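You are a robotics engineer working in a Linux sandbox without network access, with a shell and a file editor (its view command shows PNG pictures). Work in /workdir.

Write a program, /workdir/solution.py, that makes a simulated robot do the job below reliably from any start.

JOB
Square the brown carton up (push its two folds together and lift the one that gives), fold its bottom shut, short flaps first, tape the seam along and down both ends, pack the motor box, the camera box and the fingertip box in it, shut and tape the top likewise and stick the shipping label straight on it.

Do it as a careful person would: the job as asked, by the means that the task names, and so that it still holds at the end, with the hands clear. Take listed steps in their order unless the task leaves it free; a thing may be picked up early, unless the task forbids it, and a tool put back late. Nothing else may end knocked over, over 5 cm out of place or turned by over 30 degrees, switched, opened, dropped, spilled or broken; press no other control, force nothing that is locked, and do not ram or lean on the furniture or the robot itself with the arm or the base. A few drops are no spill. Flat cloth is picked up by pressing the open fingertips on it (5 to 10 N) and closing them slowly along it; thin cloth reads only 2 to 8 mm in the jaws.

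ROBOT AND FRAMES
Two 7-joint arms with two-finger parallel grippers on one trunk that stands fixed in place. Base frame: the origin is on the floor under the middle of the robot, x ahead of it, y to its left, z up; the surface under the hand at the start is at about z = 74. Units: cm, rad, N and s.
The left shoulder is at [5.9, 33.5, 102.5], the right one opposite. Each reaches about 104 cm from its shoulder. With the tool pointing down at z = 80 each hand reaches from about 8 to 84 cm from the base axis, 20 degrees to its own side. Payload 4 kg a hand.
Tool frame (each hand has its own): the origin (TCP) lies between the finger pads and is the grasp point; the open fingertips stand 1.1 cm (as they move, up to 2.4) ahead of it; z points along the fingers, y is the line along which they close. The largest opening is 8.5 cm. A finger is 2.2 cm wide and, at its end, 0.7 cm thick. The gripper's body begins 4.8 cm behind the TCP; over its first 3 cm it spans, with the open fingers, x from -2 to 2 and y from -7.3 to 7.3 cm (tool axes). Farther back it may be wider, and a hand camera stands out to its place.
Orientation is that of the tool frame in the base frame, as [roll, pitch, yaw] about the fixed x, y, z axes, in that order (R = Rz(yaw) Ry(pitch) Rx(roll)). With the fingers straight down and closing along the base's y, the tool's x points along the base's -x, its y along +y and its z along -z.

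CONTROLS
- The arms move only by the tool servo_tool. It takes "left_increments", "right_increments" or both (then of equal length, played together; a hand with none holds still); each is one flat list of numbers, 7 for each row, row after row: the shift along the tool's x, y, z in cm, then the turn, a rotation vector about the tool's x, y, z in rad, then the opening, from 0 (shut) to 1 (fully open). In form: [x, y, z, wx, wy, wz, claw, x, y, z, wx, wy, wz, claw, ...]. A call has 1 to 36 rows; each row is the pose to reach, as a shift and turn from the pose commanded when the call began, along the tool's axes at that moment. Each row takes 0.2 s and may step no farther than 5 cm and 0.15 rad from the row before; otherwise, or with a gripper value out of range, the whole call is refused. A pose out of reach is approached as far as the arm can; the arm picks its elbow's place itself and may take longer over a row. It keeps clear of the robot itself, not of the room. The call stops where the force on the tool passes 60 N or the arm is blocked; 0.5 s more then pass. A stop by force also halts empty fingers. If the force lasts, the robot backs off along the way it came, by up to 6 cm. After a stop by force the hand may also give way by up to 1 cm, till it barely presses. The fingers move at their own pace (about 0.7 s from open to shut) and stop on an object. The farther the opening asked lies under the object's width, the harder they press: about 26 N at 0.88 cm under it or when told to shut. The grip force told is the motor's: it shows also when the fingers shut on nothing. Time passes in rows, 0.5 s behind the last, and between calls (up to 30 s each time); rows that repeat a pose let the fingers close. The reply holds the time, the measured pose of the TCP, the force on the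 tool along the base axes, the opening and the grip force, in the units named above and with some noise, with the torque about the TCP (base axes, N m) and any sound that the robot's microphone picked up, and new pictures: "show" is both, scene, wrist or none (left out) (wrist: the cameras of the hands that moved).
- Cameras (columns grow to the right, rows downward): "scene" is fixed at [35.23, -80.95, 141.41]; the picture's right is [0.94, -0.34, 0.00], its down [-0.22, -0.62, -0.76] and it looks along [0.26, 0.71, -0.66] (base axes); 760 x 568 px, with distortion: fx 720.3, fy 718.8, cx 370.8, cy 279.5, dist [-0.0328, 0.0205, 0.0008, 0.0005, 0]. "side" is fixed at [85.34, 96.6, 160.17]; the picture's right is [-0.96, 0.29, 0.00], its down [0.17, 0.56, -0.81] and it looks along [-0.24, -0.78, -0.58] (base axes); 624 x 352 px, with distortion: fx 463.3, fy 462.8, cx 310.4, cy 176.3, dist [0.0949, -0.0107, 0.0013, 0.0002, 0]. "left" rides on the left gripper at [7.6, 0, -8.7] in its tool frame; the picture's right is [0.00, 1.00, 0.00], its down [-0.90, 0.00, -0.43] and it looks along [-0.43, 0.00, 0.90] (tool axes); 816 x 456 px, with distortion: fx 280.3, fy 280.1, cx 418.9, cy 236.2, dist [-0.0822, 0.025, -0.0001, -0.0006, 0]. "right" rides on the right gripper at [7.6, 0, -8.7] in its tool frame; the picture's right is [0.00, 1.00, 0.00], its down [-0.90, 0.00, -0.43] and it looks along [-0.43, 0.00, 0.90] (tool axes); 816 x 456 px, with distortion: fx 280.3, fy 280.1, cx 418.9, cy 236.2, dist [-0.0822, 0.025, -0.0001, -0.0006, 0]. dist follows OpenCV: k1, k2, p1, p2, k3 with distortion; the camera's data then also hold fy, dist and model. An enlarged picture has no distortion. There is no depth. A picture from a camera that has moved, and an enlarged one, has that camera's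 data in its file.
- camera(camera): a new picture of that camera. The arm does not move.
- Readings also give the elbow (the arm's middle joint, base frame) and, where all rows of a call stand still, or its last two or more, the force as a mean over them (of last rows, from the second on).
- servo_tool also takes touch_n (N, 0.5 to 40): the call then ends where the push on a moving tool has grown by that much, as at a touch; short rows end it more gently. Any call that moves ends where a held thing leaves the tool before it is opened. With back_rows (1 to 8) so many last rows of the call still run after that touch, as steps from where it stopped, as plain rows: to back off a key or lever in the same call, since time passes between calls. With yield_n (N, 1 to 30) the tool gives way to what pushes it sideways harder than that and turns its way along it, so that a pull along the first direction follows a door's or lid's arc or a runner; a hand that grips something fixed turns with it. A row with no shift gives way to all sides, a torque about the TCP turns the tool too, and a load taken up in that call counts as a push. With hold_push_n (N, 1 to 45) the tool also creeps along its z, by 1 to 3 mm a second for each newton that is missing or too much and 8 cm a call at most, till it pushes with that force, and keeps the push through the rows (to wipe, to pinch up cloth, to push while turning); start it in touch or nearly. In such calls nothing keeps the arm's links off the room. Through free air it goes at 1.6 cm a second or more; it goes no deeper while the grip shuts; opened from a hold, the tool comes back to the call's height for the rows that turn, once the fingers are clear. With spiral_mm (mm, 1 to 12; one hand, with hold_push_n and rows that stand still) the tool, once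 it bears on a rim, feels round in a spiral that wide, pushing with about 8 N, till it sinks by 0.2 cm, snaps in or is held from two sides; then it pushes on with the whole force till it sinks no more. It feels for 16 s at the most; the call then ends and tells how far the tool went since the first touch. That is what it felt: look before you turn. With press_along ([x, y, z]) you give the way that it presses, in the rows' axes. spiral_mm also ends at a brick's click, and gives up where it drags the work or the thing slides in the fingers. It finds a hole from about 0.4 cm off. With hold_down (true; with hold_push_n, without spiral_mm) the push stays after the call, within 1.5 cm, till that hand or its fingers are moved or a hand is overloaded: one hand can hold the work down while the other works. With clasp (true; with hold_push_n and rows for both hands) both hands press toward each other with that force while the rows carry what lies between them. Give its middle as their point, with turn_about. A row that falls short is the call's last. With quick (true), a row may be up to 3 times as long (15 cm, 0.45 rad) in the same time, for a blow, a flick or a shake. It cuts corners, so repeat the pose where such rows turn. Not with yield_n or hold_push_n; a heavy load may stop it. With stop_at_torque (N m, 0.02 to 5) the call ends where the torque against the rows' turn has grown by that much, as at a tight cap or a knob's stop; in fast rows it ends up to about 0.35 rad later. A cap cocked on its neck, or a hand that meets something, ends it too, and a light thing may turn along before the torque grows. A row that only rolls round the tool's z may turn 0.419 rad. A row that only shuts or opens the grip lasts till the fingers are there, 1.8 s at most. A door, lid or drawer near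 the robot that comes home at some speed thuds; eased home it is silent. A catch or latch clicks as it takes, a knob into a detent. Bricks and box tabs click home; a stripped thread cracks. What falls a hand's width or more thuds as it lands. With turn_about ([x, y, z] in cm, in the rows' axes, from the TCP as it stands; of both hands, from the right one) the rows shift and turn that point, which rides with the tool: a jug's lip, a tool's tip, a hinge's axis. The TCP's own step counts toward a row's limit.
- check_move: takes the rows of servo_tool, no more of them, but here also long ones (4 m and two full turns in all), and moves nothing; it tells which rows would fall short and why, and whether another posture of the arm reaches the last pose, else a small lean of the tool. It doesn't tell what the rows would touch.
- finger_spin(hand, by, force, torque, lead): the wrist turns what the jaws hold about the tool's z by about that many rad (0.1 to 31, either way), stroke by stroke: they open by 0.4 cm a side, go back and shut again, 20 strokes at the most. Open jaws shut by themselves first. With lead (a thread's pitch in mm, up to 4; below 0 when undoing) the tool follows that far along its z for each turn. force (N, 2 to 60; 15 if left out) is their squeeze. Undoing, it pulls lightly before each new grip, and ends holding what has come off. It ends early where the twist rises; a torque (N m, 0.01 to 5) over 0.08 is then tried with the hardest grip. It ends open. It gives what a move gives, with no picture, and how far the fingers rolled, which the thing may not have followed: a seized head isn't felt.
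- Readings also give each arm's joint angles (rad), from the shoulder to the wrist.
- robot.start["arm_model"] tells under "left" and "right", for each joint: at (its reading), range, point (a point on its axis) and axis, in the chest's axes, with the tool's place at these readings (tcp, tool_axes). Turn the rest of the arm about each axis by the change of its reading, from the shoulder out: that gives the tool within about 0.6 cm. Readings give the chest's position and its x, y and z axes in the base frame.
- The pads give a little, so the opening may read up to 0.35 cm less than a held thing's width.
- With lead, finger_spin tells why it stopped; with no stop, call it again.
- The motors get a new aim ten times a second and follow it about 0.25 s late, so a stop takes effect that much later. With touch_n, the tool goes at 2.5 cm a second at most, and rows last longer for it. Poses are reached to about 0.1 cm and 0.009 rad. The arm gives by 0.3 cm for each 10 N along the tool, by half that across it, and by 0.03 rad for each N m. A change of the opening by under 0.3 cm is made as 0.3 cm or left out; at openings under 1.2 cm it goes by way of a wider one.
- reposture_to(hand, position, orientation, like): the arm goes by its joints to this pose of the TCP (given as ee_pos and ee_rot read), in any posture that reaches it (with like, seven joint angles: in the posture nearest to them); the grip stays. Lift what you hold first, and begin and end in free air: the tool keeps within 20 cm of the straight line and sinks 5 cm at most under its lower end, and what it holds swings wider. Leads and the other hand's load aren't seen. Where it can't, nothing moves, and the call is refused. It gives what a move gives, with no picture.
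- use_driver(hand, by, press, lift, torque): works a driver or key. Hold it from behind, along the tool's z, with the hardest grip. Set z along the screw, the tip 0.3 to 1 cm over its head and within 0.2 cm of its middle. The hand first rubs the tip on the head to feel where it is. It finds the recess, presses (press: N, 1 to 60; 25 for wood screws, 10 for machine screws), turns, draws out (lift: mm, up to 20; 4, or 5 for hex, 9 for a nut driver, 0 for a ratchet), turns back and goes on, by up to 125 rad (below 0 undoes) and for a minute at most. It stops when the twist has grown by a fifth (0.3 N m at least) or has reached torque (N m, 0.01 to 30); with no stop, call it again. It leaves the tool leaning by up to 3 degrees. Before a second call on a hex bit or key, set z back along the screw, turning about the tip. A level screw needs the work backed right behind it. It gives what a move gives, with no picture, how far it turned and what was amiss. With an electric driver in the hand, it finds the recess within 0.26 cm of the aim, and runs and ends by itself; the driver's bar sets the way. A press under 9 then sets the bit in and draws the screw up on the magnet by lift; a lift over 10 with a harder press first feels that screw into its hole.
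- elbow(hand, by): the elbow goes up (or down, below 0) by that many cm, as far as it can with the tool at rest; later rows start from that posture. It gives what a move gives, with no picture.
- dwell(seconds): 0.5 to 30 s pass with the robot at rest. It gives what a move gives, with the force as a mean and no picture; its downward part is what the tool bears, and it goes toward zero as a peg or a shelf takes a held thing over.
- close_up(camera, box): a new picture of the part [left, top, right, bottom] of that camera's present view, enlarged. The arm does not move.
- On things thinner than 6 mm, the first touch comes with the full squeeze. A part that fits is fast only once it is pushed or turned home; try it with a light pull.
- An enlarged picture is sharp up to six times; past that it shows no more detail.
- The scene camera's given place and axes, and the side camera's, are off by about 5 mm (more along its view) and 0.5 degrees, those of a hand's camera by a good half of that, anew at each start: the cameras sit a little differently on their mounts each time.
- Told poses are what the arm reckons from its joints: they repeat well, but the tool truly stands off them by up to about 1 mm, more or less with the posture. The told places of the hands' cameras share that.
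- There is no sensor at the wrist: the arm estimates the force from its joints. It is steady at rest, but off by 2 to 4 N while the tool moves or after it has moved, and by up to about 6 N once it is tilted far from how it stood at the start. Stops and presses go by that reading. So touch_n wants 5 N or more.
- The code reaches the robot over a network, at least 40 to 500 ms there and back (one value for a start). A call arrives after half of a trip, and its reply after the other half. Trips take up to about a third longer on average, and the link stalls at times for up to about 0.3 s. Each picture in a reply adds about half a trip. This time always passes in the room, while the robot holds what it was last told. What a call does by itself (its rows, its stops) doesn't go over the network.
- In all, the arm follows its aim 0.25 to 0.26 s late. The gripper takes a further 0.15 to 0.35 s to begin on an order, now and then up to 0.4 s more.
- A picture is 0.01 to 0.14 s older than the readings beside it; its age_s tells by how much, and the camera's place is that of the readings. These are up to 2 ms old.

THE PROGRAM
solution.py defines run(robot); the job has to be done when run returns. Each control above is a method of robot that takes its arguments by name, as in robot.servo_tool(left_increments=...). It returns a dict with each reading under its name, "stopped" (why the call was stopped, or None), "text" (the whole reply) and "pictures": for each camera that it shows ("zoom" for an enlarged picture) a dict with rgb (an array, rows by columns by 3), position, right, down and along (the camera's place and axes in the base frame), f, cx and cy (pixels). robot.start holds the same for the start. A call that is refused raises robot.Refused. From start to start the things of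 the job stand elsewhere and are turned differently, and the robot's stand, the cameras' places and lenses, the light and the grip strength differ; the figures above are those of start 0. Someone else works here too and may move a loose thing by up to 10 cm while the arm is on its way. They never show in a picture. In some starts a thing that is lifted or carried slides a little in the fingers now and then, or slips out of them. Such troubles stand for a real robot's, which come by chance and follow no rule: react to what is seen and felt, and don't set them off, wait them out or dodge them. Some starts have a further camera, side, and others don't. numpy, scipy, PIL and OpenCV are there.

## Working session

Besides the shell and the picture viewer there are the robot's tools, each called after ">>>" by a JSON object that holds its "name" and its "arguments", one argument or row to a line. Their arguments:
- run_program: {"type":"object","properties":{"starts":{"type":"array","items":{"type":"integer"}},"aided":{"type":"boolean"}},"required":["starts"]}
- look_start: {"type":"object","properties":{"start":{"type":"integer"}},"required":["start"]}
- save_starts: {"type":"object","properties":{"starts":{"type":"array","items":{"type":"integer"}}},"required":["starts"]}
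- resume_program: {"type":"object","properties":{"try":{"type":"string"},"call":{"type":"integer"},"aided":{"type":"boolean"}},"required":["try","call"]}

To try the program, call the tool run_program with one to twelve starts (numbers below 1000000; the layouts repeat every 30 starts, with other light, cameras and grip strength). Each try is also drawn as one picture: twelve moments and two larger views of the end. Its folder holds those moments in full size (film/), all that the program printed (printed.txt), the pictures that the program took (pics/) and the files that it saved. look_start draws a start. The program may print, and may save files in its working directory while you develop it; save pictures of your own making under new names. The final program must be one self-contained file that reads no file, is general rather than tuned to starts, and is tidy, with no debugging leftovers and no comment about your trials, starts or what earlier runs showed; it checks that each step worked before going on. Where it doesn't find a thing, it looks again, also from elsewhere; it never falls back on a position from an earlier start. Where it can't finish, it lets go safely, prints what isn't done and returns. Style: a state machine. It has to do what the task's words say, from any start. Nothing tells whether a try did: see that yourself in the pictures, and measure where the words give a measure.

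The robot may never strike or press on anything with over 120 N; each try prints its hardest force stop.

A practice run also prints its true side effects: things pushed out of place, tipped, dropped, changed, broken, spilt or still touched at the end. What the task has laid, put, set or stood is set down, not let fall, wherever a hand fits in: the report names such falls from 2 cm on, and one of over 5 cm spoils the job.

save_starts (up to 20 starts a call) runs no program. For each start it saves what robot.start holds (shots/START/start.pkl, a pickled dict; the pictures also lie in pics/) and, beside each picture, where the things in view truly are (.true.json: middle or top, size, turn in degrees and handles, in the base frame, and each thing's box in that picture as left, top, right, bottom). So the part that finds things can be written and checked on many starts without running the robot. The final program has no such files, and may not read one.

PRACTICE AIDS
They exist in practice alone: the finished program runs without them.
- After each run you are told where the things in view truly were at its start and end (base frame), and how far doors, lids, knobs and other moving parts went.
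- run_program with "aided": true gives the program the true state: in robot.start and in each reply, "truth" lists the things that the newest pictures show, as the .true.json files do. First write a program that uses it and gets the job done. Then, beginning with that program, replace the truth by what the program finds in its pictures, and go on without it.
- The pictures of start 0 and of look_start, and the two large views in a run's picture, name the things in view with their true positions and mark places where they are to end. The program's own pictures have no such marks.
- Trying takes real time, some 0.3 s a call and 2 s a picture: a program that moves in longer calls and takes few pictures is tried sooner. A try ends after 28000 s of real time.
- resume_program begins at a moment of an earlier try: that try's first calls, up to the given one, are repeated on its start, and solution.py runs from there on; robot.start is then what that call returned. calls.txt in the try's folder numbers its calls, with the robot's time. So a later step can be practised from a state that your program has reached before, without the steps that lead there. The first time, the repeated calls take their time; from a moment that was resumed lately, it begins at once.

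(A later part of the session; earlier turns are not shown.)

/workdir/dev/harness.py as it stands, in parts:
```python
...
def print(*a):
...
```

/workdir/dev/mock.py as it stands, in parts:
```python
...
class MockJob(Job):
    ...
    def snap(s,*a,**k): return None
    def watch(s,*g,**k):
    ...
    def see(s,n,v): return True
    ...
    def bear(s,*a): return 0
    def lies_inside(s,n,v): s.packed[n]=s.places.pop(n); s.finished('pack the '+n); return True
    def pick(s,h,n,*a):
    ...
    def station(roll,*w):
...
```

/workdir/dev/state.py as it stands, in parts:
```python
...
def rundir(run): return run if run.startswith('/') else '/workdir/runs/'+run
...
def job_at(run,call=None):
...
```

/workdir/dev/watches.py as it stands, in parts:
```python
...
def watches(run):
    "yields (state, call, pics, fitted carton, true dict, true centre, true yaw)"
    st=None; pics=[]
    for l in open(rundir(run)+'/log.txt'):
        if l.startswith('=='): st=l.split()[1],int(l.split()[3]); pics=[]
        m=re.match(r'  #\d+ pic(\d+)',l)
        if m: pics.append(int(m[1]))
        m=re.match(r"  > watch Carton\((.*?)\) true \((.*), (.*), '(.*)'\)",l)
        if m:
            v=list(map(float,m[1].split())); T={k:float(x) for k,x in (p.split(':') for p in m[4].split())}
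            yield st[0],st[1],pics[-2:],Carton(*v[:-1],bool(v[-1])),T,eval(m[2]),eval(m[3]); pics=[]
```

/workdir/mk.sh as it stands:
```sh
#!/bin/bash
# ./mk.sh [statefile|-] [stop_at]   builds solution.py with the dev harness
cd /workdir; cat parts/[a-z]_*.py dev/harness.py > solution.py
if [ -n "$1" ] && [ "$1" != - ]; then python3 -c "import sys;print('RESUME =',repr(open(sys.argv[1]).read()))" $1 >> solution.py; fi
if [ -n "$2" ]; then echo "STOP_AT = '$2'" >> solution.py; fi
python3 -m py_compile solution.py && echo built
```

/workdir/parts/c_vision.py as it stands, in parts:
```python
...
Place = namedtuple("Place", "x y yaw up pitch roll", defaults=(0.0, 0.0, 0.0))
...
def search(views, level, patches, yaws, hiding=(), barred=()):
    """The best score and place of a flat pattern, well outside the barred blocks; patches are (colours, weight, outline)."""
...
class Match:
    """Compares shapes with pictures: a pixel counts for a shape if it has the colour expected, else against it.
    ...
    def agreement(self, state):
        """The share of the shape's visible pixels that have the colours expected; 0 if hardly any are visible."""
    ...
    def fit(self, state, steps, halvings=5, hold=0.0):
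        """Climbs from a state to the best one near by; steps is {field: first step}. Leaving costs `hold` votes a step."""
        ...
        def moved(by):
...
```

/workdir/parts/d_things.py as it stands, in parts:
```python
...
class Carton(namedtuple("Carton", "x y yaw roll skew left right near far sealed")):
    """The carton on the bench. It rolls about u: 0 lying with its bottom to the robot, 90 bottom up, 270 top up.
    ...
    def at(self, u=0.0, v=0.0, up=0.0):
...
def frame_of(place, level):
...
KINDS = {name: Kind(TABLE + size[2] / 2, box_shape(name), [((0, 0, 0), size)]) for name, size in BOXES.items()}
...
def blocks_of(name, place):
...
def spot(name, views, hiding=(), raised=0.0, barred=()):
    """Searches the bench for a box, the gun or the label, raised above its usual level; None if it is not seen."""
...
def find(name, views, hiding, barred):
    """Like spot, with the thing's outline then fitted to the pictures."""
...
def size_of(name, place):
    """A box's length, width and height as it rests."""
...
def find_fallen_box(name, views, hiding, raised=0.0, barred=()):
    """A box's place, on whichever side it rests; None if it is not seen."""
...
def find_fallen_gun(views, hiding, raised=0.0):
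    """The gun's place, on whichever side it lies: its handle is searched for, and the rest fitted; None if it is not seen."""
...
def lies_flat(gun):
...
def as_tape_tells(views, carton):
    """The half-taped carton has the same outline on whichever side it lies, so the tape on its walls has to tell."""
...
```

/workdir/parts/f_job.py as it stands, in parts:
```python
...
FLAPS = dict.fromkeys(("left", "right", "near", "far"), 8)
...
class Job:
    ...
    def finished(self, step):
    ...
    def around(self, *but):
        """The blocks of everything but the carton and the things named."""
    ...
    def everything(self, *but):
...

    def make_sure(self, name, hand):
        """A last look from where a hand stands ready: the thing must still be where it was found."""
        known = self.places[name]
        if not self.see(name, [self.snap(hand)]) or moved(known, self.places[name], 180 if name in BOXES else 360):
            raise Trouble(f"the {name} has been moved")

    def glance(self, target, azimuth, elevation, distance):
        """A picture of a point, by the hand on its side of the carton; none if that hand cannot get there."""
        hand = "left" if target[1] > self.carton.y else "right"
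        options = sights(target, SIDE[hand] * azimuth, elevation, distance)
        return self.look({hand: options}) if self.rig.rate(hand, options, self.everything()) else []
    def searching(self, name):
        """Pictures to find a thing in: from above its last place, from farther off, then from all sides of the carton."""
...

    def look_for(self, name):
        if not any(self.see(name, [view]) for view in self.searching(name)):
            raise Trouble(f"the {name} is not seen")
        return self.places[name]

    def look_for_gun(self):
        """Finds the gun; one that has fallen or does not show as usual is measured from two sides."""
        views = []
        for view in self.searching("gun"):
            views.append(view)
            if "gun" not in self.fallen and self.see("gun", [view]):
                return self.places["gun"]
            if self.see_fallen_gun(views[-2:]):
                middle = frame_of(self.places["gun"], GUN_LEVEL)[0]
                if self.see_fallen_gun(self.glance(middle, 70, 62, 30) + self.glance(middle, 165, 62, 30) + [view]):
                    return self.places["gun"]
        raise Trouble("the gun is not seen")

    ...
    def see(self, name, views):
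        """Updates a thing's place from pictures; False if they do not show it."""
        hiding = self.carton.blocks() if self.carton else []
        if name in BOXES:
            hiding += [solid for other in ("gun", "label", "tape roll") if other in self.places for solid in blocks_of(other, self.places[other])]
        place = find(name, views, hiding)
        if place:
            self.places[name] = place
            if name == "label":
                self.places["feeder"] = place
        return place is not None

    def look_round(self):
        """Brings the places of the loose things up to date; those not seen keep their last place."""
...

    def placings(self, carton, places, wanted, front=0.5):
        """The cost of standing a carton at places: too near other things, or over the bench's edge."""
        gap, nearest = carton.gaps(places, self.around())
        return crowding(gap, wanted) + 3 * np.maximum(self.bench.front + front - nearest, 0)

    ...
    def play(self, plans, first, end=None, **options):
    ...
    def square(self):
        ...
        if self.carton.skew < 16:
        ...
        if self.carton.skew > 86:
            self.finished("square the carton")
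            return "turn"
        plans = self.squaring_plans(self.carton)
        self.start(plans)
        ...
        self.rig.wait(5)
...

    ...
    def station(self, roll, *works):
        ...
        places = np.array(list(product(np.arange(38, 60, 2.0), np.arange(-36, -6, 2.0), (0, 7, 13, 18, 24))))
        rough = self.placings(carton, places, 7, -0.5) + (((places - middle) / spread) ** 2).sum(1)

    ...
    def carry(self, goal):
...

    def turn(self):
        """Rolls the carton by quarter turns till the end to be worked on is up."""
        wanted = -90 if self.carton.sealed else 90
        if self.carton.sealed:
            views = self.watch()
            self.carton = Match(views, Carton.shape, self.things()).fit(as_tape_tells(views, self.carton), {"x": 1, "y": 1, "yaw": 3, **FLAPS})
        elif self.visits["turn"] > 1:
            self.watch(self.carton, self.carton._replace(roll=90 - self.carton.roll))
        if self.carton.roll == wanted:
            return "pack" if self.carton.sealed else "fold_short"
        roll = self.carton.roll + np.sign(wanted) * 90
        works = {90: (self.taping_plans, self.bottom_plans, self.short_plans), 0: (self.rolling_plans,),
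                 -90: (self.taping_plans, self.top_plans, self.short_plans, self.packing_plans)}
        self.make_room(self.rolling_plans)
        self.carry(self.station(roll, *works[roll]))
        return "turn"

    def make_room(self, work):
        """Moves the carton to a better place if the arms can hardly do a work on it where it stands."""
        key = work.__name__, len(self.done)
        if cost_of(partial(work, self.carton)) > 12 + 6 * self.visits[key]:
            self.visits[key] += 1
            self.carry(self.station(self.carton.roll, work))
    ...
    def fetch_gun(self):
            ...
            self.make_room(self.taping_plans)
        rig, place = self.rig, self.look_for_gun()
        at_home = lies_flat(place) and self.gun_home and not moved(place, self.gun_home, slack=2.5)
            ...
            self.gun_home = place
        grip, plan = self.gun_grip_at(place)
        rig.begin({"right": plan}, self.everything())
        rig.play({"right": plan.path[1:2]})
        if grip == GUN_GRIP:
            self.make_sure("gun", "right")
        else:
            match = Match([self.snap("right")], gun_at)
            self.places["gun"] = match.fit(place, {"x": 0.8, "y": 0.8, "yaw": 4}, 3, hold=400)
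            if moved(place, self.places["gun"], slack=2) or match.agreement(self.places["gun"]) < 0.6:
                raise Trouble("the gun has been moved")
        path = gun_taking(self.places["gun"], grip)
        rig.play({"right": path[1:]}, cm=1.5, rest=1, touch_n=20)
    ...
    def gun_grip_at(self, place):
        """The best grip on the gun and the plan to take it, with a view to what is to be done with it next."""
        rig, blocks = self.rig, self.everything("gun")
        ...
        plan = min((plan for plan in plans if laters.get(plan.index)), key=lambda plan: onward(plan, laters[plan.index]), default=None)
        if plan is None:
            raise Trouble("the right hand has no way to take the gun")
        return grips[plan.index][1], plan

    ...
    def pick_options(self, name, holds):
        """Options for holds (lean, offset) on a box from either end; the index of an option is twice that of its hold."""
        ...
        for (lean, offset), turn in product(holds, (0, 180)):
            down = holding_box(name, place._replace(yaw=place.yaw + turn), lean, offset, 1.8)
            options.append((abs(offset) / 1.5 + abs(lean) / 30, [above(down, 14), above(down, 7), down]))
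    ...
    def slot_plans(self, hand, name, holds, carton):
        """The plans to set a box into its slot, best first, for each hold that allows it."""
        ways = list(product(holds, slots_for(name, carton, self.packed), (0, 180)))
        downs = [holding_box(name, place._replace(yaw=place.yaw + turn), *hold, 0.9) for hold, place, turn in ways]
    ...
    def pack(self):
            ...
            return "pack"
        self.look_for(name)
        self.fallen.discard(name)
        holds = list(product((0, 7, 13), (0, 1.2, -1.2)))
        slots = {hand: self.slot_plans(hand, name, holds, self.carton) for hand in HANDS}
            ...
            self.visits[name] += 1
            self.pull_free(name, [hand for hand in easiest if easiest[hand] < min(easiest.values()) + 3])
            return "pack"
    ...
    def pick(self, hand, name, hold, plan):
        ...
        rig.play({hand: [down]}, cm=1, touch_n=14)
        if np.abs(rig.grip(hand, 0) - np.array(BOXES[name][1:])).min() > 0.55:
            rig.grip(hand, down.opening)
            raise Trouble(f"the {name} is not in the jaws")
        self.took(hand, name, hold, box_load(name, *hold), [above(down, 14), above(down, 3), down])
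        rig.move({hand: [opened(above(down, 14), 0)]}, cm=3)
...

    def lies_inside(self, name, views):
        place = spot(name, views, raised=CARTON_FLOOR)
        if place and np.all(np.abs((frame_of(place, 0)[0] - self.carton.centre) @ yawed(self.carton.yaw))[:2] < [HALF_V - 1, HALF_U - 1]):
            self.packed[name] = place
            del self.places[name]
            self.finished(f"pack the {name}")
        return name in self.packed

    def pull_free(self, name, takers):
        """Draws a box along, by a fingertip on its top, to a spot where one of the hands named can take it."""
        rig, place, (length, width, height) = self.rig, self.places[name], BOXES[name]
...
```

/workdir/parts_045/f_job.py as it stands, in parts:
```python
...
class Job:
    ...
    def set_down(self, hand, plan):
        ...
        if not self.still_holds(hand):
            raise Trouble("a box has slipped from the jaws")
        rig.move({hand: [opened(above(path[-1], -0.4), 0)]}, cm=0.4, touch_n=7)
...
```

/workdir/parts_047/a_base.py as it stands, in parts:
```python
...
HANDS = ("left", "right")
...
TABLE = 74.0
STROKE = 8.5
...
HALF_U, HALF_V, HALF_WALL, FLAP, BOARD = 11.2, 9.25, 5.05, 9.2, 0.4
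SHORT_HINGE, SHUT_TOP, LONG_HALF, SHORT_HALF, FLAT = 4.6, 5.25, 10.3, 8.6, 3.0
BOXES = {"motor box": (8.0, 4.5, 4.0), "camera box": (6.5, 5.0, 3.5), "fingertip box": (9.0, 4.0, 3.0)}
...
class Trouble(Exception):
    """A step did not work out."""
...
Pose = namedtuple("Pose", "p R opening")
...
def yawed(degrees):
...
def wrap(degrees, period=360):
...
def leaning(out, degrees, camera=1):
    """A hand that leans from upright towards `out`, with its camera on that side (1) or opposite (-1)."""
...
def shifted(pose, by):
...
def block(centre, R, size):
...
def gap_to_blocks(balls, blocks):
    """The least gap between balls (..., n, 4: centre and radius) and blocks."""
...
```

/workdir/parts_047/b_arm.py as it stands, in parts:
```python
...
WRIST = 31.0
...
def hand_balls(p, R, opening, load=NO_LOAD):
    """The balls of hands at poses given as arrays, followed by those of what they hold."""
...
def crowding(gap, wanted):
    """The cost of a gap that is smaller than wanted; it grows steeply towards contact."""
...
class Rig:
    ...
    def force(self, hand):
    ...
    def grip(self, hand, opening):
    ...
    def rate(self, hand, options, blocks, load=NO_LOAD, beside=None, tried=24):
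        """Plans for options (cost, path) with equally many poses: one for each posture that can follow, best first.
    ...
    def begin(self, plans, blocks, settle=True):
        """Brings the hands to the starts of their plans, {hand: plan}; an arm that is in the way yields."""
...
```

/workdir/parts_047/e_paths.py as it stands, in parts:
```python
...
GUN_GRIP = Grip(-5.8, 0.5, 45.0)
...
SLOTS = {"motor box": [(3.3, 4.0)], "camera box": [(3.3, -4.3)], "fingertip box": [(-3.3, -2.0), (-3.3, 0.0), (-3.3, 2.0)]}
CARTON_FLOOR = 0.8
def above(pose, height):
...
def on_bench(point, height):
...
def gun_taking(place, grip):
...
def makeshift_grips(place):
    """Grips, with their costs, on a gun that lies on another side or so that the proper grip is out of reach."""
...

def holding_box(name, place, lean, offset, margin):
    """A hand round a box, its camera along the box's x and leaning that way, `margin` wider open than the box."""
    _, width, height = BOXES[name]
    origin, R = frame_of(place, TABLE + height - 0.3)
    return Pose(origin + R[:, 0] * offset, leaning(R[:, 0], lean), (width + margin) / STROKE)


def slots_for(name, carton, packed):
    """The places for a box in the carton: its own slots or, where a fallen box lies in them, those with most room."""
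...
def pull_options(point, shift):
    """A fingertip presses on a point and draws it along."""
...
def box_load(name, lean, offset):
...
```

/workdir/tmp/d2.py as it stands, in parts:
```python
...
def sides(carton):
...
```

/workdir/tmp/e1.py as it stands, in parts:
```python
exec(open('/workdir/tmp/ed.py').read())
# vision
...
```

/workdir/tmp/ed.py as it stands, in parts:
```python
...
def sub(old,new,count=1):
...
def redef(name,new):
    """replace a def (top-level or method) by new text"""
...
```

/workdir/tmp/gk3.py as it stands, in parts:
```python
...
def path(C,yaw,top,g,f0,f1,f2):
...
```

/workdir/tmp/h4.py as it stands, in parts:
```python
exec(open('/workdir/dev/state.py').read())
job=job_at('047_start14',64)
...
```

```bash
cd /workdir; cat > tmp/e2.py <<'E'
exec(open('/workdir/tmp/ed.py').read())
redef('make_sure','''    def make_sure(self, name, hand):
        """A last look from where a hand stands ready: the thing must still be where it was found."""
        known, views, fallen = self.places[name], [self.snap(hand)], name in self.fallen
        if fallen:
            match = Match(views, partial(shape_at, name), self.carton.blocks() if name in BOXES else [])
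            self.places[name] = match.fit(known, {"x": 0.8, "y": 0.8, "yaw": 4}, 3, hold=200)
        seen = match.agreement(self.places[name]) > 0.6 if fallen else self.see(name, views)
        if not seen or moved(known, self.places[name], 180 if name in BOXES else 360, 2 if fallen else 1):
            raise Trouble(f"the {name} has been moved")
''')
redef('look_for_gun','')
redef('look_for','''    def look_for(self, name):
        """Finds a thing; one that has fallen or does not show as usual is measured from two sides."""
        views = []
        for view in self.searching(name):
            views.append(view)
            if name not in self.fallen and self.see(name, [view]):
                return self.places[name]
            if name != "label" and self.see_fallen(name, views[-2:]):
                middle = frame_of(self.places[name], KINDS[name].level)[0]
                if self.see_fallen(name, self.glance(middle, 70, 62, 30) + self.glance(middle, 165, 62, 30) + [view]):
                    return self.places[name]
        raise Trouble(f"the {name} is not seen")
''')
redef('see_fallen_gun','''    def see_fallen(self, name, views):
        """Like see, for a box or the gun on whichever side it rests; the gun may also lie on the carton."""
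        things, top = self.things(name), self.carton.at(up=SHUT_TOP)[2] - TABLE
        if name in BOXES:
            place = find_fallen_box(name, views, things + self.carton.blocks(), barred=self.bench.blocks)
        else:
            place = find_fallen_gun(views, things + self.carton.blocks()) or find_fallen_gun(views, things, top)
        if place and name == "gun" and lies_flat(place):
            self.places[name] = Place(*place[:3])
        elif place:
            self.places[name] = place
            self.fallen.add(name)
        return place is not None
''')
sub('''        place = find(name, views, hiding)
''','''        place = find(name, views, hiding, self.bench.blocks if self.bench and name in BOXES else [])
''')
sub('''        rig, place = self.rig, self.look_for_gun()''','''        rig, place = self.rig, self.look_for("gun")''')
sub('''        grip, plan = self.gun_grip_at(place)
        rig.begin({"right": plan}, self.everything())
        rig.play({"right": plan.path[1:2]})
        if grip == GUN_GRIP:
            self.make_sure("gun", "right")
        else:
            match = Match([self.snap("right")], gun_at)
            self.places["gun"] = match.fit(place, {"x": 0.8, "y": 0.8, "yaw": 4}, 3, hold=400)
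            if moved(place, self.places["gun"], slack=2) or match.agreement(self.places["gun"]) < 0.6:
                raise Trouble("the gun has been moved")
''','''        grip, plan = self.gun_grip_at(place)
        if plan is None:
            self.pull_free("gun", ["right"], [gun_taking(place, grip)[-1] for _, grip in makeshift_grips(place)], self.gun_home)
            return "fetch_gun"
        rig.begin({"right": plan}, self.everything())
        rig.play({"right": plan.path[1:2]})
        self.make_sure("gun", "right")
''')
sub('''        """The best grip on the gun and the plan to take it, with a view to what is to be done with it next."""''','''        """The best grip on the gun and the plan to take it, if any, with a view to what is to be done with it next."""''')
sub('''        if plan is None:
            raise Trouble("the right hand has no way to take the gun")
        return grips[plan.index][1], plan''','''        return (grips[plan.index][1], plan) if plan else (None, None)''')
redef('bear','''    def bear(self, inward, wanted, give, free, hand="right"):
        """Moves a hand in or out till it presses as hard as wanted, and tells how far in it went."""
        rig, start, depth = self.rig, self.rig.aim[hand], 0
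        for _ in range(7):
            missing = wanted + (rig.force(hand) - free) @ inward
            if abs(missing) < wanted / 4:
                return depth
            depth += np.clip(missing * give, -0.35, 0.35)
            rig.play({hand: [shifted(start, inward * depth)]}, rest=2)
        if missing > wanted / 2:
            raise Trouble(f"the {hand} hand meets nothing to press on")
        return depth
''')
redef('pull_free','''    def pull_free(self, name, takers, grips, home=None):
        """Draws a thing along, by a fingertip on its top, to where one of the hands named can take it by one of some grips."""
        rig, place, blocks = self.rig, self.places[name], self.everything(name)
        own, mesh = blocks_of(name, place), np.array(list(product(np.linspace(-1, 1, 4), repeat=3)))
        top = own[0].centre + Z * (np.abs(own[0].R[2]) @ own[0].half)
        shifts = np.array([yawed(way) @ X * reach for way in range(0, 360, 15) for reach in (4, 7, 11, 16, 24)])
        swept = np.vstack([solid.centre + (mesh * solid.half) @ solid.R.T for solid in own]) + shifts[:, None, None] * np.linspace(0, 1, 9)[:, None, None]
        gaps = gap_to_blocks(np.pad(swept, [(0, 0)] * 3 + [(0, 1)]), blocks)
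        clear = (gaps.min(1) > np.minimum(gaps[:, 0] - 0.1, 0.7)) & (top[0] + shifts[:, 0] > self.bench.front + 2 + 1.5 * own[0].half.max())

        def awkwardness(grip, hand):
            span = np.linalg.norm(grip.p + shifts - grip.R[:, 2] * WRIST - rig.arms[hand].shoulder, axis=1)
            gap = gap_to_blocks(hand_balls(grip.p + shifts, grip.R, grip.opening), blocks)
            return crowding(gap, 3.5) + (np.maximum(span - 60, 0) + np.maximum(36 - span, 0)) / 3

        costs = np.min([awkwardness(grip, hand) for grip in grips for hand in takers], 0) + np.linalg.norm(shifts, axis=1) / 15
        costs += np.linalg.norm(shifts[:, :2] + place[:2] - home[:2], axis=1) / 6 if home else 0
        best = [k for k in np.argsort(costs) if clear[k]]
        for tried in (best[:3], best[3:15:2]):
            options = [(costs[k] + cost, path) for k in tried for cost, path in pull_options(top, shifts[k])]
            ways = [(plan, hand) for hand in HANDS if options for plan in rig.rate(hand, options, blocks)[:1]]
            if ways:
                break
        else:
            raise Trouble(f"no hand can get at the {name}")
        plan, hand = min(ways, key=lambda way: way[0].cost)
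        rig.begin({hand: plan}, self.everything())
        self.make_sure(name, hand)
        self.play({hand: plan}, 1, 2, rest=2)
        free = rig.force(hand)
        self.play({hand: plan}, 2, 3, cm=0.4, rest=2)
        rig.play({hand: [above(plan.path[3], -self.bear(-Z, 11, 0.03, free, hand))]}, cm=0.8)
        self.places[name] = place._replace(**dict(zip("xy", (plan.path[3].p - plan.path[2].p)[:2] + place[:2])))
        self.play({hand: plan}, 4)
''')
sub('''            self.pull_free(name, [hand for hand in easiest if easiest[hand] < min(easiest.values()) + 3])''',
'''            takers = [hand for hand in easiest if easiest[hand] < min(easiest.values()) + 3]
            self.pull_free(name, takers, [path[-1] for _, path in self.pick_options(name, holds[:1])])''')
sub('''        self.look_for(name)
        self.fallen.discard(name)
''','''        self.look_for(name)
''')
redef('lies_inside','''    def lies_inside(self, name, views):
        room = block(self.carton.centre, yawed(self.carton.yaw), (2 * HALF_V - 2, 2 * HALF_U - 2, 30))
        for finder in (spot, find_fallen_box):
            place = finder(name, views, self.things(name) if finder is find_fallen_box else [], CARTON_FLOOR, self.bench.blocks)
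            if place and gap_to_blocks(np.array([[*place[:2], TABLE, 0]]), [room]) < 0:
                self.packed[name] = self.places.pop(name)._replace(**place._asdict())
                self.finished(f"pack the {name}")
                return True
        return False
''')
sub('''self.packed[name] = self.places.pop(name)._replace(**place._asdict())
''','''self.packed[name] = place
                del self.places[name]
''')
redef('holding_box','''def holding_box(name, place, lean, offset, margin):
    """A hand round a box, its camera along the box's length and leaning that way, `margin` wider open than the box."""
    (_, width, height), along = size_of(name, place), yawed(place.yaw) @ X
    top = frame_of(place, KINDS[name].level)[0] + Z * (height / 2 - 0.3)
    return Pose(top + along * offset, leaning(along, lean), (width + margin) / STROKE)
''')
redef('slots_for','''def slots_for(name, rest, carton, packed):
    """The places in the carton for a box that rests so: its own slots or, where a fallen box lies in them, those with most room."""
    length, width, height = size_of(name, rest)
    inside = [solid for other, place in packed.items() for solid in blocks_of(other, place)]
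    cover = np.array(list(product(np.linspace(-0.5, 0.5, 7) * length, np.linspace(-0.5, 0.5, 7) * (width + 2), (0,)))) @ yawed(carton.yaw).T
    slots = [(owner, on_bench(carton.at(u, np.clip(v, length / 2 - 8, 8 - length / 2)), 2)) for owner in SLOTS for u, v in SLOTS[owner]]
    costs = [0.15 * (owner != name) + (gap_to_blocks(np.pad(middle + cover, ((0, 0), (0, 1)))[:, None], inside) < 0).mean() for owner, middle in slots]
    return [Place(*middle[:2], carton.yaw, CARTON_FLOOR + (height - BOXES[name][2]) / 2, rest.pitch, rest.roll)
            for (_, middle), cost in zip(slots, costs) if cost < min(costs) + 0.03]
''')
sub('''slots_for(name, carton, self.packed)''','''slots_for(name, {**self.packed, **self.places}[name], carton, self.packed)''')
redef('box_load','''def box_load(size, lean, offset):
    length, width, height = size
    centres = [(x - offset, 0, 0.3 - height + min(width, height) / 2) for x in np.array([-1, 0, 1]) * (length / 2 - 1.5)]
    return np.c_[np.array(centres) @ leaning(X, lean), np.full(3, width / 2 + 0.5)]
''')
sub('''box_load(name, *hold)''','''box_load(size_of(name, self.places[name]), *hold)''')
# stations keep clear of things; a carton that has come down on something is set down anew
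sub('''    def placings(self, carton, places, wanted, front=0.5):
        """The cost of standing a carton at places: too near other things, or over the bench's edge."""
        gap, nearest = carton.gaps(places, self.around())
        return crowding(gap, wanted) +''','''    def placings(self, carton, places, wanted, front=0.5, margin=0.0):
        """The cost of standing a carton at places: too near other things, or over the bench's edge."""
        gap, nearest = carton.gaps(places, self.around())
        return crowding(gap - margin, wanted) +''')
sub('''        rough = self.placings(carton, places, 7, -0.5) + (((places''','''        rough = self.placings(carton, places, 5, -0.5, 1.7 + self.visits["askew"]) + (((places''')
redef('turn','''    def turn(self):
        """Rolls the carton by quarter turns till the end to be worked on is up; one that stands askew is set down anew."""
        carton, wanted = self.carton, -90 if self.carton.sealed else 90
        if self.visits["turn"] > 1:
            views = self.watch(carton, *[carton._replace(roll=90 - carton.roll)] * (not carton.sealed), roll=10)
            if abs(wrap(self.carton.roll, 90)) > 10:
                self.visits["askew"] += 1
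                self.look_round()
            else:
                carton = self.carton._replace(roll=90 * round(self.carton.roll / 90))
                guess, flaps = (as_tape_tells(views, carton), FLAPS) if carton.sealed else (carton, {})
                self.carton = Match(views, Carton.shape, self.things()).fit(guess, {"x": 1, "y": 1, "yaw": 3, **flaps})
        if self.carton.roll == wanted:
            return "pack" if self.carton.sealed else "fold_short"
        roll = np.clip(90 * round(self.carton.roll / 90 + wanted / 160), -90, 90)
        works = {90: (self.taping_plans, self.bottom_plans, self.short_plans), 0: (self.rolling_plans,),
                 -90: (self.taping_plans, self.top_plans, self.short_plans, self.packing_plans)}
        if self.carton.roll % 90 == 0:
            self.make_room(self.rolling_plans)
        self.carry(self.station(roll, *works[roll]))
        return "turn"
''')
sub('''            self.finished("square the carton")
''','''            self.finished("square the carton")
            self.look_round()
''')
E
python3 tmp/e2.py; grep -n "see_fallen\|look_for_gun\|gun_at\|holding_box\|slots_for\|box_load" dev/*.py | cut -c1-170; cat dev/mock.py | sed -n 40,126p | cut -c1-260
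```

```text
dev/harness.py:86:    after('see', seen); after('see_fallen_gun', lambda r, *a: seen(r, 'gun')); after('gun_grip_at', lambda r, *a: r and _short(r[0])); after('lies_insid
    L=T['shipping label']; P['label']=P['feeder']=Place(*L['centre'][:2],L['yaw']+90)
    P['gun']=Place(mt[0]-7.6,mt[1]-86.6,10); P['tape roll']=Place(*mt[:2],0)
    C=T['brown carton']; yaw=C['yaw']+90; c=np.array(C['centre'])-yawed(yaw)[:,1]*9.1
    return P,Carton(c[0],c[1],yaw,0,FLAT,0,0,0,0,False),mt
class MockJob(Job):
    def __init__(s,robot,seed,verbose):
        super().__init__(robot); s.seed=seed; robot.job=s; s.log=[]; s.verbose=verbose; s.state=None; s.want=None
    def jaw(s,h):
        n=(s.held[h].name if h in s.held else None) or (s.want if s.want and s.want[0]==h else (0,None))[1]
        return {None:0,'gun':2,'label':.04,**{k:v[1] for k,v in BOXES.items()}}[n]
    def survey(s):
        global from_above,search
        s.places,s.carton,mt=layout(s.seed); g=s.places['gun']; rg=np.random.default_rng(s.seed)
        front=g.x-22; leaflet=Place(g.x+19.3+(0 if s.seed<30 else rg.uniform(0,5)),g.y+31.6+(0 if s.seed<30 else rg.uniform(-8,8)),0)
        while s.carton.gaps([s.carton[:3]],bench_of(front,leaflet).blocks)[0][0]<.3: leaflet=leaflet._replace(x=leaflet.x+.5)
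        s.bench=bench_of(front,leaflet); s.gun_home=g; s.places['pen pot']=Place(g.x+1.4,g.y-17,0)
        s.rig.play({h:[above(s.rig.aim[h],max(0,107-s.rig.aim[h].p[2]))] for h in HANDS})
        return 'place_flat'
    def snap(s,*a,**k): return None
    def watch(s,*g,**k):
        s.look({h:sights(s.carton.centre,s.carton.yaw+SIDE[h]*105,52,42) for h in HANDS if h not in s.held}); return []
    def confirm(s,*h): pass
    def see(s,n,v): return True
    def measure_grip(s): return True
    def bear(s,*a): return 0
    def lies_inside(s,n,v): s.packed[n]=s.places.pop(n); s.finished('pack the '+n); return True
    def pick(s,h,n,*a):
        s.want=(h,n); super().pick(h,n,*a); s.want=None
    def fetch_gun(s):
        s.want=('right','gun'); r=super().fetch_gun(); s.want=None; return r
    def take_label(s):
        s.want=('left','label'); r=super().take_label(); s.want=None; return r
if __name__=='__main__': tape_shows=lambda *a:True; short_flap_angle=lambda *a:95
if __name__=="__main__": as_tape_tells=lambda v,c:c
if __name__=='__main__': label_on=lambda v,c:Place(0,0,c.yaw+90)
def instrument(job):
    begin=job.rig.begin; travel=job.rig.travel
    def tr(hand,plan,blocks):
        if len(plan.path)>1:
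            st=[f.name for f in traceback.extract_stack() if f.name in Job.__dict__ and f.name not in('run','start','carry','pick')]
            job.log.append('%s.%s%d:%.1f'%(st[-1],hand[0],plan.index,plan.cost))
        return travel(hand,plan,blocks)
    job.rig.travel=tr
    st=job.station
    def station(roll,*w):
        n=len(_N); c=st(roll,*w); job.log.append('@%d(%.0f,%.0f,%.0f)%s'%(roll,c.x,c.y,c.yaw,[round(float(x)) if x<99 else 99 for x in _N[n:]])); return c
    job.station=station
_N=[]; _co=cost_of
def cost_of(*p):
    _N.append(_co(*p)); return _N[-1]
_rate=Rig.rate
def rate_why(rig,hand,options,blocks,load=NO_LOAD,beside=None,tried=24):
    P=_rate(rig,hand,options,blocks,load,beside,tried)
    who=[f.name for f in traceback.extract_stack() if f.name in Job.__dict__][-1:]
    W=os.environ.get('WHY')
    if W and who and who[0] in W.split(',') and (not P or P[0].cost>float(os.environ.get('WLIM',5))):
        arm=rig.arms[hand]; dense=[path[:1]+[pose for a,b in zip(path,path[1:]) for pose in between(a,b,3)] for _,path in options]
        p,R,op=(np.array([[pose[f] for pose in path] for path in dense],float) for f in range(3))
        index,Q=arm.follow(p,R,np.arange(len(options)),rig.posture(hand))
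        reach=np.linalg.norm(p-R[...,2]*31-arm.shoulder,axis=-1)
        if not len(index): print('   why',who,hand,'no IK; reach',reach.min(1).max().round(),reach.max(1).min().round()); return P
        B=arm.balls(Q,op[index],load); g=rig.room(hand,B,blocks); gb=np.min([gap_to_balls(B[:,k],beside) for k in range(0,B.shape[1],3)],0)-.3 if beside is not None else np.full(len(g),99)
        k=(crowding(np.minimum(g.min(1),gb),3)+arm.strain(Q).max(1)).argmin(); st=g[k].argmin()
        G=np.array([gap_to_blocks(B[k,st][:,None],[b]) for b in blocks]); bi,ba=np.unravel_index(G.argmin(),G.shape)
        print('   why',who,hand,'cost',P and round(P[0].cost,1),'opt',index[k],'gap %.1f step %.1f'%(g[k,st],st/3),'block %.1f'%G.min(),blocks[bi].centre.round(),(2*blocks[bi].half).round(),'ball',ba,B[k,st,ba].round(),'beside %.1f strain %.1f'%(gb[k],arm.stra
    return P
Rig.rate=rate_why
_pair=Rig.pair
def pair_why(plans):
    try: return _pair(plans)
    except Trouble: b=None
    who=[f.name for f in traceback.extract_stack() if f.name in Job.__dict__][-1:]
    if b is None and who[0] in os.environ.get('WHY','').split(',') and all(plans.values()):
        g,l,r=max(((gap_to_balls(l.balls,r.balls).min(),l,r) for l,r in product(*(varied(plans[h]) for h in HANDS))),key=lambda t:t[0])
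        k=gap_to_balls(l.balls,r.balls).argmin(); d=np.linalg.norm(l.balls[k,:,None,:3]-r.balls[k,None,:,:3],axis=-1)-l.balls[k,:,None,3]-r.balls[k,None,:,3]
        i,j=np.unravel_index(d.argmin(),d.shape); print('   pair',who,'gap %.1f step %.1f'%(g,k/3),'opts',l.index,r.index,'costs %.1f %.1f'%(l.cost,r.cost),'balls',i,j,l.balls[k,i].round())
    raise Trouble('pair')
Rig.pair=staticmethod(pair_why)
if __name__=='__main__':
    lim=float(os.environ.get('LIM',0))
    for seed in map(int,sys.argv[1:]):
        t=time.time(); m=Mock(start_of(seed%30)); job=MockJob(m,seed,0); instrument(job); print('==',seed,end=' ')
        job.troubles=type('T',(Counter,),{'__missing__':lambda s,k:9})()
        if os.environ.get('STOP'): setattr(job,os.environ['STOP'],lambda:None)
        job.run()
        print('  ',' '.join(l for l in job.log if l[0]=='@' or float(l.split(':')[1])>lim)); os.environ.get('TRACK') and print('   tr',' '.join('%s:z%.0f,x%.0f,y%.0f,L%.0f'%(k[0][:3],c[:,2].max(),c[:,0].min()-job.bench.front,c[:,1].min()-job.gun_home.y,np.lina
```

```bash
cd /workdir; sed -i "s/after('see_fallen_gun', lambda r, \*a: seen(r, 'gun'))/after('see_fallen', seen)/" dev/harness.py; sed -n 76,92p dev/harness.py | cut -c1-330; ./mk.sh; cat > tmp/h5.py <<'E'
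exec(open('/workdir/dev/state.py').read())
def pics_after(run,key):
    L=open(rundir(run)+'/log.txt').read().split('\n'); out=[]; on=False; truth=None
    for l in L:
        if 'box has slipped' in l: on=True; name=l[4:l.index(' has')]; out.append([name,[],None,None])
        if l.startswith('== stow') or l.startswith('== fold'): on=False
        m=re.search(r'#(\d+) pic(\d+)',l)
        if on and m: out[-1][1].append(int(m.group(2))); out[-1][3]=out[-1][3] or int(m.group(1))
        if on and ('see '+name in l or 'inside '+name in l) and not out[-1][2]: out[-1][2]=l[l.index('true'):]
    return out
for s in (6,25,15,19,20):
    run='047_start%d'%s
    for name,nums,truth,call in pics_after(run,''):
        job=job_at(run,call); print(run,name,truth,nums[:8])
        V=views(run,nums[:8],job)
        for W in [[v] for v in V]+[V[2:4],V[3:5],V[2:6]]:
            if not W: continue
            t=time.time(); p=find_fallen_box(name,W,job.things(name)+job.carton.blocks(),barred=job.bench.blocks); q=find_fallen_box(name,W,job.things(name),CARTON_FLOOR,job.bench.blocks)
            print('   ',len(W),p and np.round(p,1).tolist(),p and round(Match(W,partial(shape_at,name),job.carton.blocks()).agreement(p),2),'| in',q and np.round(q,1).tolist(),'%.1f'%(time.time()-t))
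E
python3 tmp/h5.py
```

```text
            try: r = f(*a, **k)
            except Trouble:
                print('  >', name, 'TROUBLE', say(None, *a)); raise
            print('  >', name, say(r, *a)); return r
        if f: setattr(job, name, g)
    names = {'gun': 'red tape gun', 'label': 'shipping label'}
    def seen(r, n, *a):
        t = spy.truth.get(names.get(n, n))
        return '%s %s %s true %s' % (n, r, _short(job.places.get(n) or job.packed.get(n)), t and (_r(t['centre']), t['yaw']))
    after('watch', lambda r, *a: '%s true %s' % (_short(job.carton), _truth_carton(spy)))
    after('see', seen); after('see_fallen', seen); after('gun_grip_at', lambda r, *a: r and _short(r[0])); after('lies_inside', seen)
    after('station', lambda r, *a: _short(r)); after('measure_grip', lambda r, *a: '%s %s' % (r, _short(job.grip)))
    after('confirm', lambda r, *a: '')
    fit, agree = Match.fit, Match.agreement
    def agreement(m, state):
        a = agree(m, state)
        if sys._getframe(1).f_code.co_name not in ('measure_grip', 'find_fallen_gun', '<genexpr>'): print('  > agreement %.2f %s' % (a, _short(state)))
built
047_start6 camera box None []
047_start25 motor box None []
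047_start15 fingertip box None []
047_start19 camera box None []
047_start19 camera box None []
047_start20 motor box None []
047_start20 motor box true ([38.9, -2.7, 76.0], 21.0) [77, 78, 79, 80, 81, 82, 83, 84]
    1 None None | in None 1.2
    1 None None | in None 1.2
    1 None None | in None 1.2
    1 [38.9, -2.9, 20.5, 0.3, 0.0, 90.0] 0.87 | in [38.6, -2.9, 22.8, 1.1, 0.0, 90.0] 1.3
    1 [39.0, -3.1, 21.9, 0.3, 0.0, 90.0] 0.81 | in [38.9, -3.0, 21.4, 1.1, 0.0, 90.0] 1.2
    1 [40.1, 4.0, 20.5, 0.0, 0.0, 0.0] 0.92 | in [40.0, 3.9, 20.5, 0.8, 0.0, 0.0] 1.2
    1 None None | in None 1.2
    1 [40.0, 3.8, 20.5, 0.3, 0.0, 90.0] 0.9 | in [40.0, 3.9, 20.9, 1.1, 0.0, 90.0] 1.2
    2 None None | in None 1.1
    2 [38.9, -3.0, 20.0, 0.3, 0.0, 90.0] 0.83 | in [38.8, -2.9, 23.8, 1.1, 0.0, 90.0] 1.3
    4 None None | in None 1.4
```

```bash
cd /workdir; sed -i "s/if l.startswith('== stow') or l.startswith('== fold'): on=False/if ' pick:1' in l or l.startswith('== fold'): on=False/; s/for s in (6,25,15,19,20)/for s in (6,25,15,19)/" tmp/h5.py; python3 tmp/h5.py
```

```text
047_start6 camera box true ([43.2, -5.1, 77.2], -33.0) [76, 77, 78, 79, 80, 81, 82, 83]
    1 None None | in None 1.2
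    1 None None | in None 1.2
    1 [42.9, -4.4, 58.8, 0.8, 0.0, 90.0] 0.94 | in [42.7, -5.1, 58.1, 1.6, 0.0, 90.0] 1.2
    1 [43.2, -5.0, 57.5, 1.5, 90.0, 90.0] 0.97 | in [43.1, -5.0, 57.5, 2.3, 90.0, 90.0] 1.2
    1 [43.2, -5.1, 55.8, 1.5, 90.0, 90.0] 0.92 | in [43.2, -4.7, 56.6, 2.3, 90.0, 90.0] 1.1
    1 [43.2, -4.9, 56.6, 1.5, 90.0, 90.0] 0.98 | in [43.1, -5.0, 57.0, 2.3, 90.0, 90.0] 1.1
    1 None None | in None 1.1
    1 None None | in None 1.1
    2 [43.2, -4.9, 58.4, 1.5, 90.0, 90.0] 0.95 | in [43.1, -5.0, 57.5, 2.3, 90.0, 90.0] 1.3
    2 [43.2, -5.0, 57.0, 1.5, 90.0, 90.0] 0.95 | in [43.1, -5.0, 57.5, 2.3, 90.0, 90.0] 1.2
    4 [43.2, -4.9, 57.5, 1.5, 90.0, 90.0] 0.96 | in [43.1, -5.0, 57.5, 2.3, 90.0, 90.0] 1.4
047_start25 motor box true ([36.4, 1.1, 76.0], -119.0) [95, 96, 97, 98, 99, 100, 101, 102]
    1 [36.6, 1.2, 60.9, 0.3, 0.0, 90.0] 0.98 | in [36.6, 1.3, 60.9, 1.1, 0.0, 90.0] 1.2
    1 None None | in None 1.2
    1 None None | in None 1.2
    1 [36.6, 1.2, 60.0, 0.3, 0.0, 90.0] 0.98 | in [36.6, 1.3, 60.9, 1.1, 0.0, 90.0] 1.3
    1 [36.6, 1.1, 61.4, 0.3, 0.0, 90.0] 0.96 | in [36.6, 1.5, 61.9, 1.1, 0.0, 90.0] 1.2
    1 [36.7, 1.3, 60.5, 0.3, 0.0, 90.0] 0.98 | in [36.6, 1.4, 61.4, 1.1, 0.0, 90.0] 1.2
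    1 None None | in None 1.3
    1 None None | in None 1.2
    2 [36.6, 1.2, 60.5, 0.3, 0.0, 90.0] 0.97 | in [36.6, 1.3, 60.9, 1.1, 0.0, 90.0] 1.4
    2 [36.6, 1.1, 60.9, 0.3, 0.0, 90.0] 0.97 | in [36.6, 1.3, 60.9, 1.1, 0.0, 90.0] 1.3
    4 [36.6, 1.2, 60.9, 0.3, 0.0, 90.0] 0.97 | in [36.6, 1.3, 60.9, 1.1, 0.0, 90.0] 1.4
047_start15 fingertip box true ([47.0, -23.5, 76.2], 7.0) [91, 92, 93]
    1 None None | in [40.8, -12.5, -13.0, 3.8, 90.0, 90.0] 1.2
    1 None None | in None 1.1
    1 None None | in [59.6, -33.6, 26.4, 0.8, 0.0, 0.0] 1.2
    1 None None | in [59.6, -33.6, 26.4, 0.8, 0.0, 0.0] 1.2
    1 None None | in [59.6, -33.6, 26.4, 0.8, 0.0, 0.0] 1.2
047_start19 camera box true ([36.8, -3.3, 75.7], -130.0) [103, 104, 105, 106, 107, 108, 109, 110]
    1 [37.1, -3.4, 49.5, 0.0, 0.0, 0.0] 0.93 | in [37.1, -3.3, 49.1, 0.8, 0.0, 0.0] 1.3
    1 None None | in None 1.1
    1 [36.6, -3.0, 41.2, 0.8, 0.0, 90.0] 0.89 | in [36.1, -1.8, 14.4, 1.6, 0.0, 90.0] 1.2
    1 [37.3, -3.5, 50.0, 0.0, 0.0, 0.0] 0.92 | in [37.1, -3.4, 49.1, 0.8, 0.0, 0.0] 1.2
    1 [37.0, -3.6, 48.1, 0.0, 0.0, 0.0] 0.92 | in [36.9, -2.5, 48.8, 1.6, 0.0, 90.0] 1.2
    1 [38.2, 3.5, 49.1, 0.0, 0.0, 0.0] 0.97 | in [38.1, 3.5, 50.0, 0.8, 0.0, 0.0] 1.3
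    1 None None | in None 1.2
    1 [38.1, 3.5, 50.0, 0.0, 0.0, 0.0] 0.94 | in [37.8, 3.5, 50.0, 0.8, 0.0, 0.0] 1.2
    2 [37.2, -3.5, 50.0, 0.0, 0.0, 0.0] 0.92 | in [36.8, -3.0, 50.6, 1.6, 0.0, 90.0] 1.3
    2 [37.2, -3.6, 49.1, 0.0, 0.0, 0.0] 0.92 | in [36.7, -2.8, 50.3, 1.6, 0.0, 90.0] 1.2
    4 [37.2, -3.6, 49.1, 0.0, 0.0, 0.0] 0.83 | in [36.9, -2.5, 50.5, 0.8, 0.0, 0.0] 1.3
047_start19 camera box true ([41.1, -15.8, 76.5], -162.0) [114, 115, 116, 117, 118, 119, 120, 121]
    1 None None | in None 1.1
    1 None None | in None 1.1
    1 None None | in [41.3, -15.8, 17.5, 0.8, 0.0, 0.0] 1.1
    1 None None | in None 1.1
    1 None None | in None 1.4
    1 None None | in None 1.1
    1 None None | in None 1.3
    1 None None | in None 1.1
    2 None None | in None 1.2
    2 None None | in None 1.2
    4 None None | in None 1.2
```

```bash
cd /workdir; cat > tmp/e3.py <<'E'
exec(open('/workdir/tmp/ed.py').read())
sub('''        if np.abs(rig.grip(hand, 0) - np.array(BOXES[name][1:])).min() > 0.55:''','''        size = size_of(name, self.places[name])
        if not min(size) - 0.55 < rig.grip(hand, 0) < size[1] + 0.55:''')
sub('''box_load(size_of(name, self.places[name]), *hold)''','''box_load(size, *hold)''')
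redef('lies_inside','''    def lies_inside(self, name, views):
        carton = self.carton
        outside = [block(carton.at(u * (HALF_U + 100), v * (HALF_V + 100)), yawed(carton.yaw), (200, 200, 40)) for u, v in ((1, 0), (-1, 0), (0, 1), (0, -1))]
        place = spot(name, views, [], CARTON_FLOOR, outside) or find_fallen_box(name, views, [], CARTON_FLOOR, outside)
        if place:
            self.packed[name] = place
            del self.places[name]
            self.finished(f"pack the {name}")
        return place is not None
''')
sub('''(HALF_U + 100), v * (HALF_V + 100))''','''(HALF_U + 101), v * (HALF_V + 101))''')
E
python3 tmp/e3.py; ./mk.sh; cat > tmp/h6.py <<'E'
exec(open('/workdir/dev/state.py').read())
for run in sys.argv[1:]:
    L=open(rundir(run)+'/log.txt').read().split('\n'); last=None
    for l in L:
        m=re.search(r'#(\d+) pic(\d+)',l)
        if m: last=int(m.group(1)),int(m.group(2))
        if '> lies_inside' in l:
            job=job_at(run,last[0]); V=views(run,[last[1]],job); carton=job.carton
            outside = [block(carton.at(u * (HALF_U + 101), v * (HALF_V + 101)), yawed(carton.yaw), (200, 200, 40)) for u, v in ((1, 0), (-1, 0), (0, 1), (0, -1))]
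            out=[]
            for name in BOXES:
                q=find_fallen_box(name,V,[],CARTON_FLOOR,outside); s=spot(name,V,[],CARTON_FLOOR,outside)
                out.append(name[0]+('S' if s else '-')+(str(np.round(q[:3]).astype(int).tolist()) if q else '-'))
            print(run[-7:],last[1],re.sub(r'Place\(.*?\)','',l[16:]),' '.join(out))
E
python3 tmp/h6.py 047_start12 047_start15 047_start19 > tmp/a.txt & python3 tmp/h6.py 047_start20 045_start1 045_start5 045_start9 > tmp/b.txt; wait; cat tmp/a.txt tmp/b.txt
```

```text
built
start12 76 motor box True  true ([50.7, -21.5, 76.7], 18.0) mS[50, -22, 18] c-- f--
start12 83 camera box True  true ([42.7, -24.0, 76.5], 17.0) mS- cS[43, -24, 18] f--
start12 93 fingertip box True  true ([51.9, -28.3, 76.2], 21.0) mS- cS[43, -24, 18] fS[43, -40, -66]
start15 71 motor box False  true ([42.9, 2.4, 76.0], -125.0) m-- c-- f--
start15 74 motor box False  true ([42.9, 2.4, 76.0], -125.0) m-- c-- f--
start15 79 motor box True  true ([50.5, -15.4, 76.7], -163.0) mS[49, -16, 19] c-- f--
start15 86 camera box True  true ([43.3, -17.7, 76.5], 17.0) mS[50, -16, 14] cS[43, -18, 18] f--
start15 93 fingertip box True  true ([47.0, -23.5, 76.2], 7.0) mS[50, -16, 16] cS[44, -18, 17] fS[60, -34, 26]
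start19 90 motor box True  true ([49.1, -13.3, 76.7], 17.0) mS[48, -13, 18] c-- f--
start19 97 camera box False  true ([36.1, 3.7, 75.7], -115.0) mS- c-- f--
start19 100 camera box False  true ([36.1, 3.7, 75.7], -115.0) mS- c-- f--
start19 105 camera box False  true ([36.8, -3.3, 75.7], -130.0) mS[49, -14, 16] c-- f--
start19 116 camera box True  true ([41.1, -15.8, 76.5], -162.0) mS[49, -13, 17] cS[41, -16, 18] f--
start19 127 fingertip box True  true ([45.2, -21.4, 76.2], 17.0) mS- cS[42, -16, 20] fS[55, -17, 16]
start20 74 motor box False  true ([38.6, -2.1, 76.0], 15.0) m-- c-- f--
start20 79 motor box False  true ([38.9, -2.7, 76.0], 21.0) m-- c-- f--
start20 88 motor box True  true ([48.8, -15.6, 76.7], 17.0) mS[48, -16, 17] c-- f--
start20 95 camera box True  true ([40.8, -18.2, 76.5], -162.0) mS[48, -16, 17] cS[40, -18, 18] f--
start20 102 fingertip box True  true ([48.9, -22.7, 76.2], -162.0) mS- cS[41, -19, 18] fS[38, -32, -72]
_start1 60 motor box True  true ([46.6, -13.7, 76.7], 18.0) mS[46, -14, 19] c-- f--
_start1 67 camera box True  true ([39.1, -16.2, 76.5], 17.0) m-- cS- f--
_start1 74 fingertip box True  true ([46.8, -20.6, 76.2], -162.0) m-- c-- fS[43, -36, 43]
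_start5 60 motor box True  true ([48.9, -23.6, 76.7], 18.0) mS[48, -24, 18] c-- f--
_start5 67 camera box True  true ([41.0, -25.9, 76.5], 17.0) mS- cS[41, -26, 18] f--
_start5 74 fingertip box True  true ([45.3, -31.7, 76.2], -163.0) mS- cS[42, -26, 19] fS[54, -28, 24]
_start9 61 motor box True  true ([54.6, -7.3, 76.7], -163.0) mS[55, -7, 17] c-- f--
_start9 68 camera box True  true ([46.8, -9.9, 76.5], 18.0) mS[54, -8, 18] cS[47, -10, 18] f--
_start9 75 fingertip box True  true ([54.8, -14.3, 76.2], -163.0) mS- cS[47, -10, 18] fS[46, -26, -28]
```

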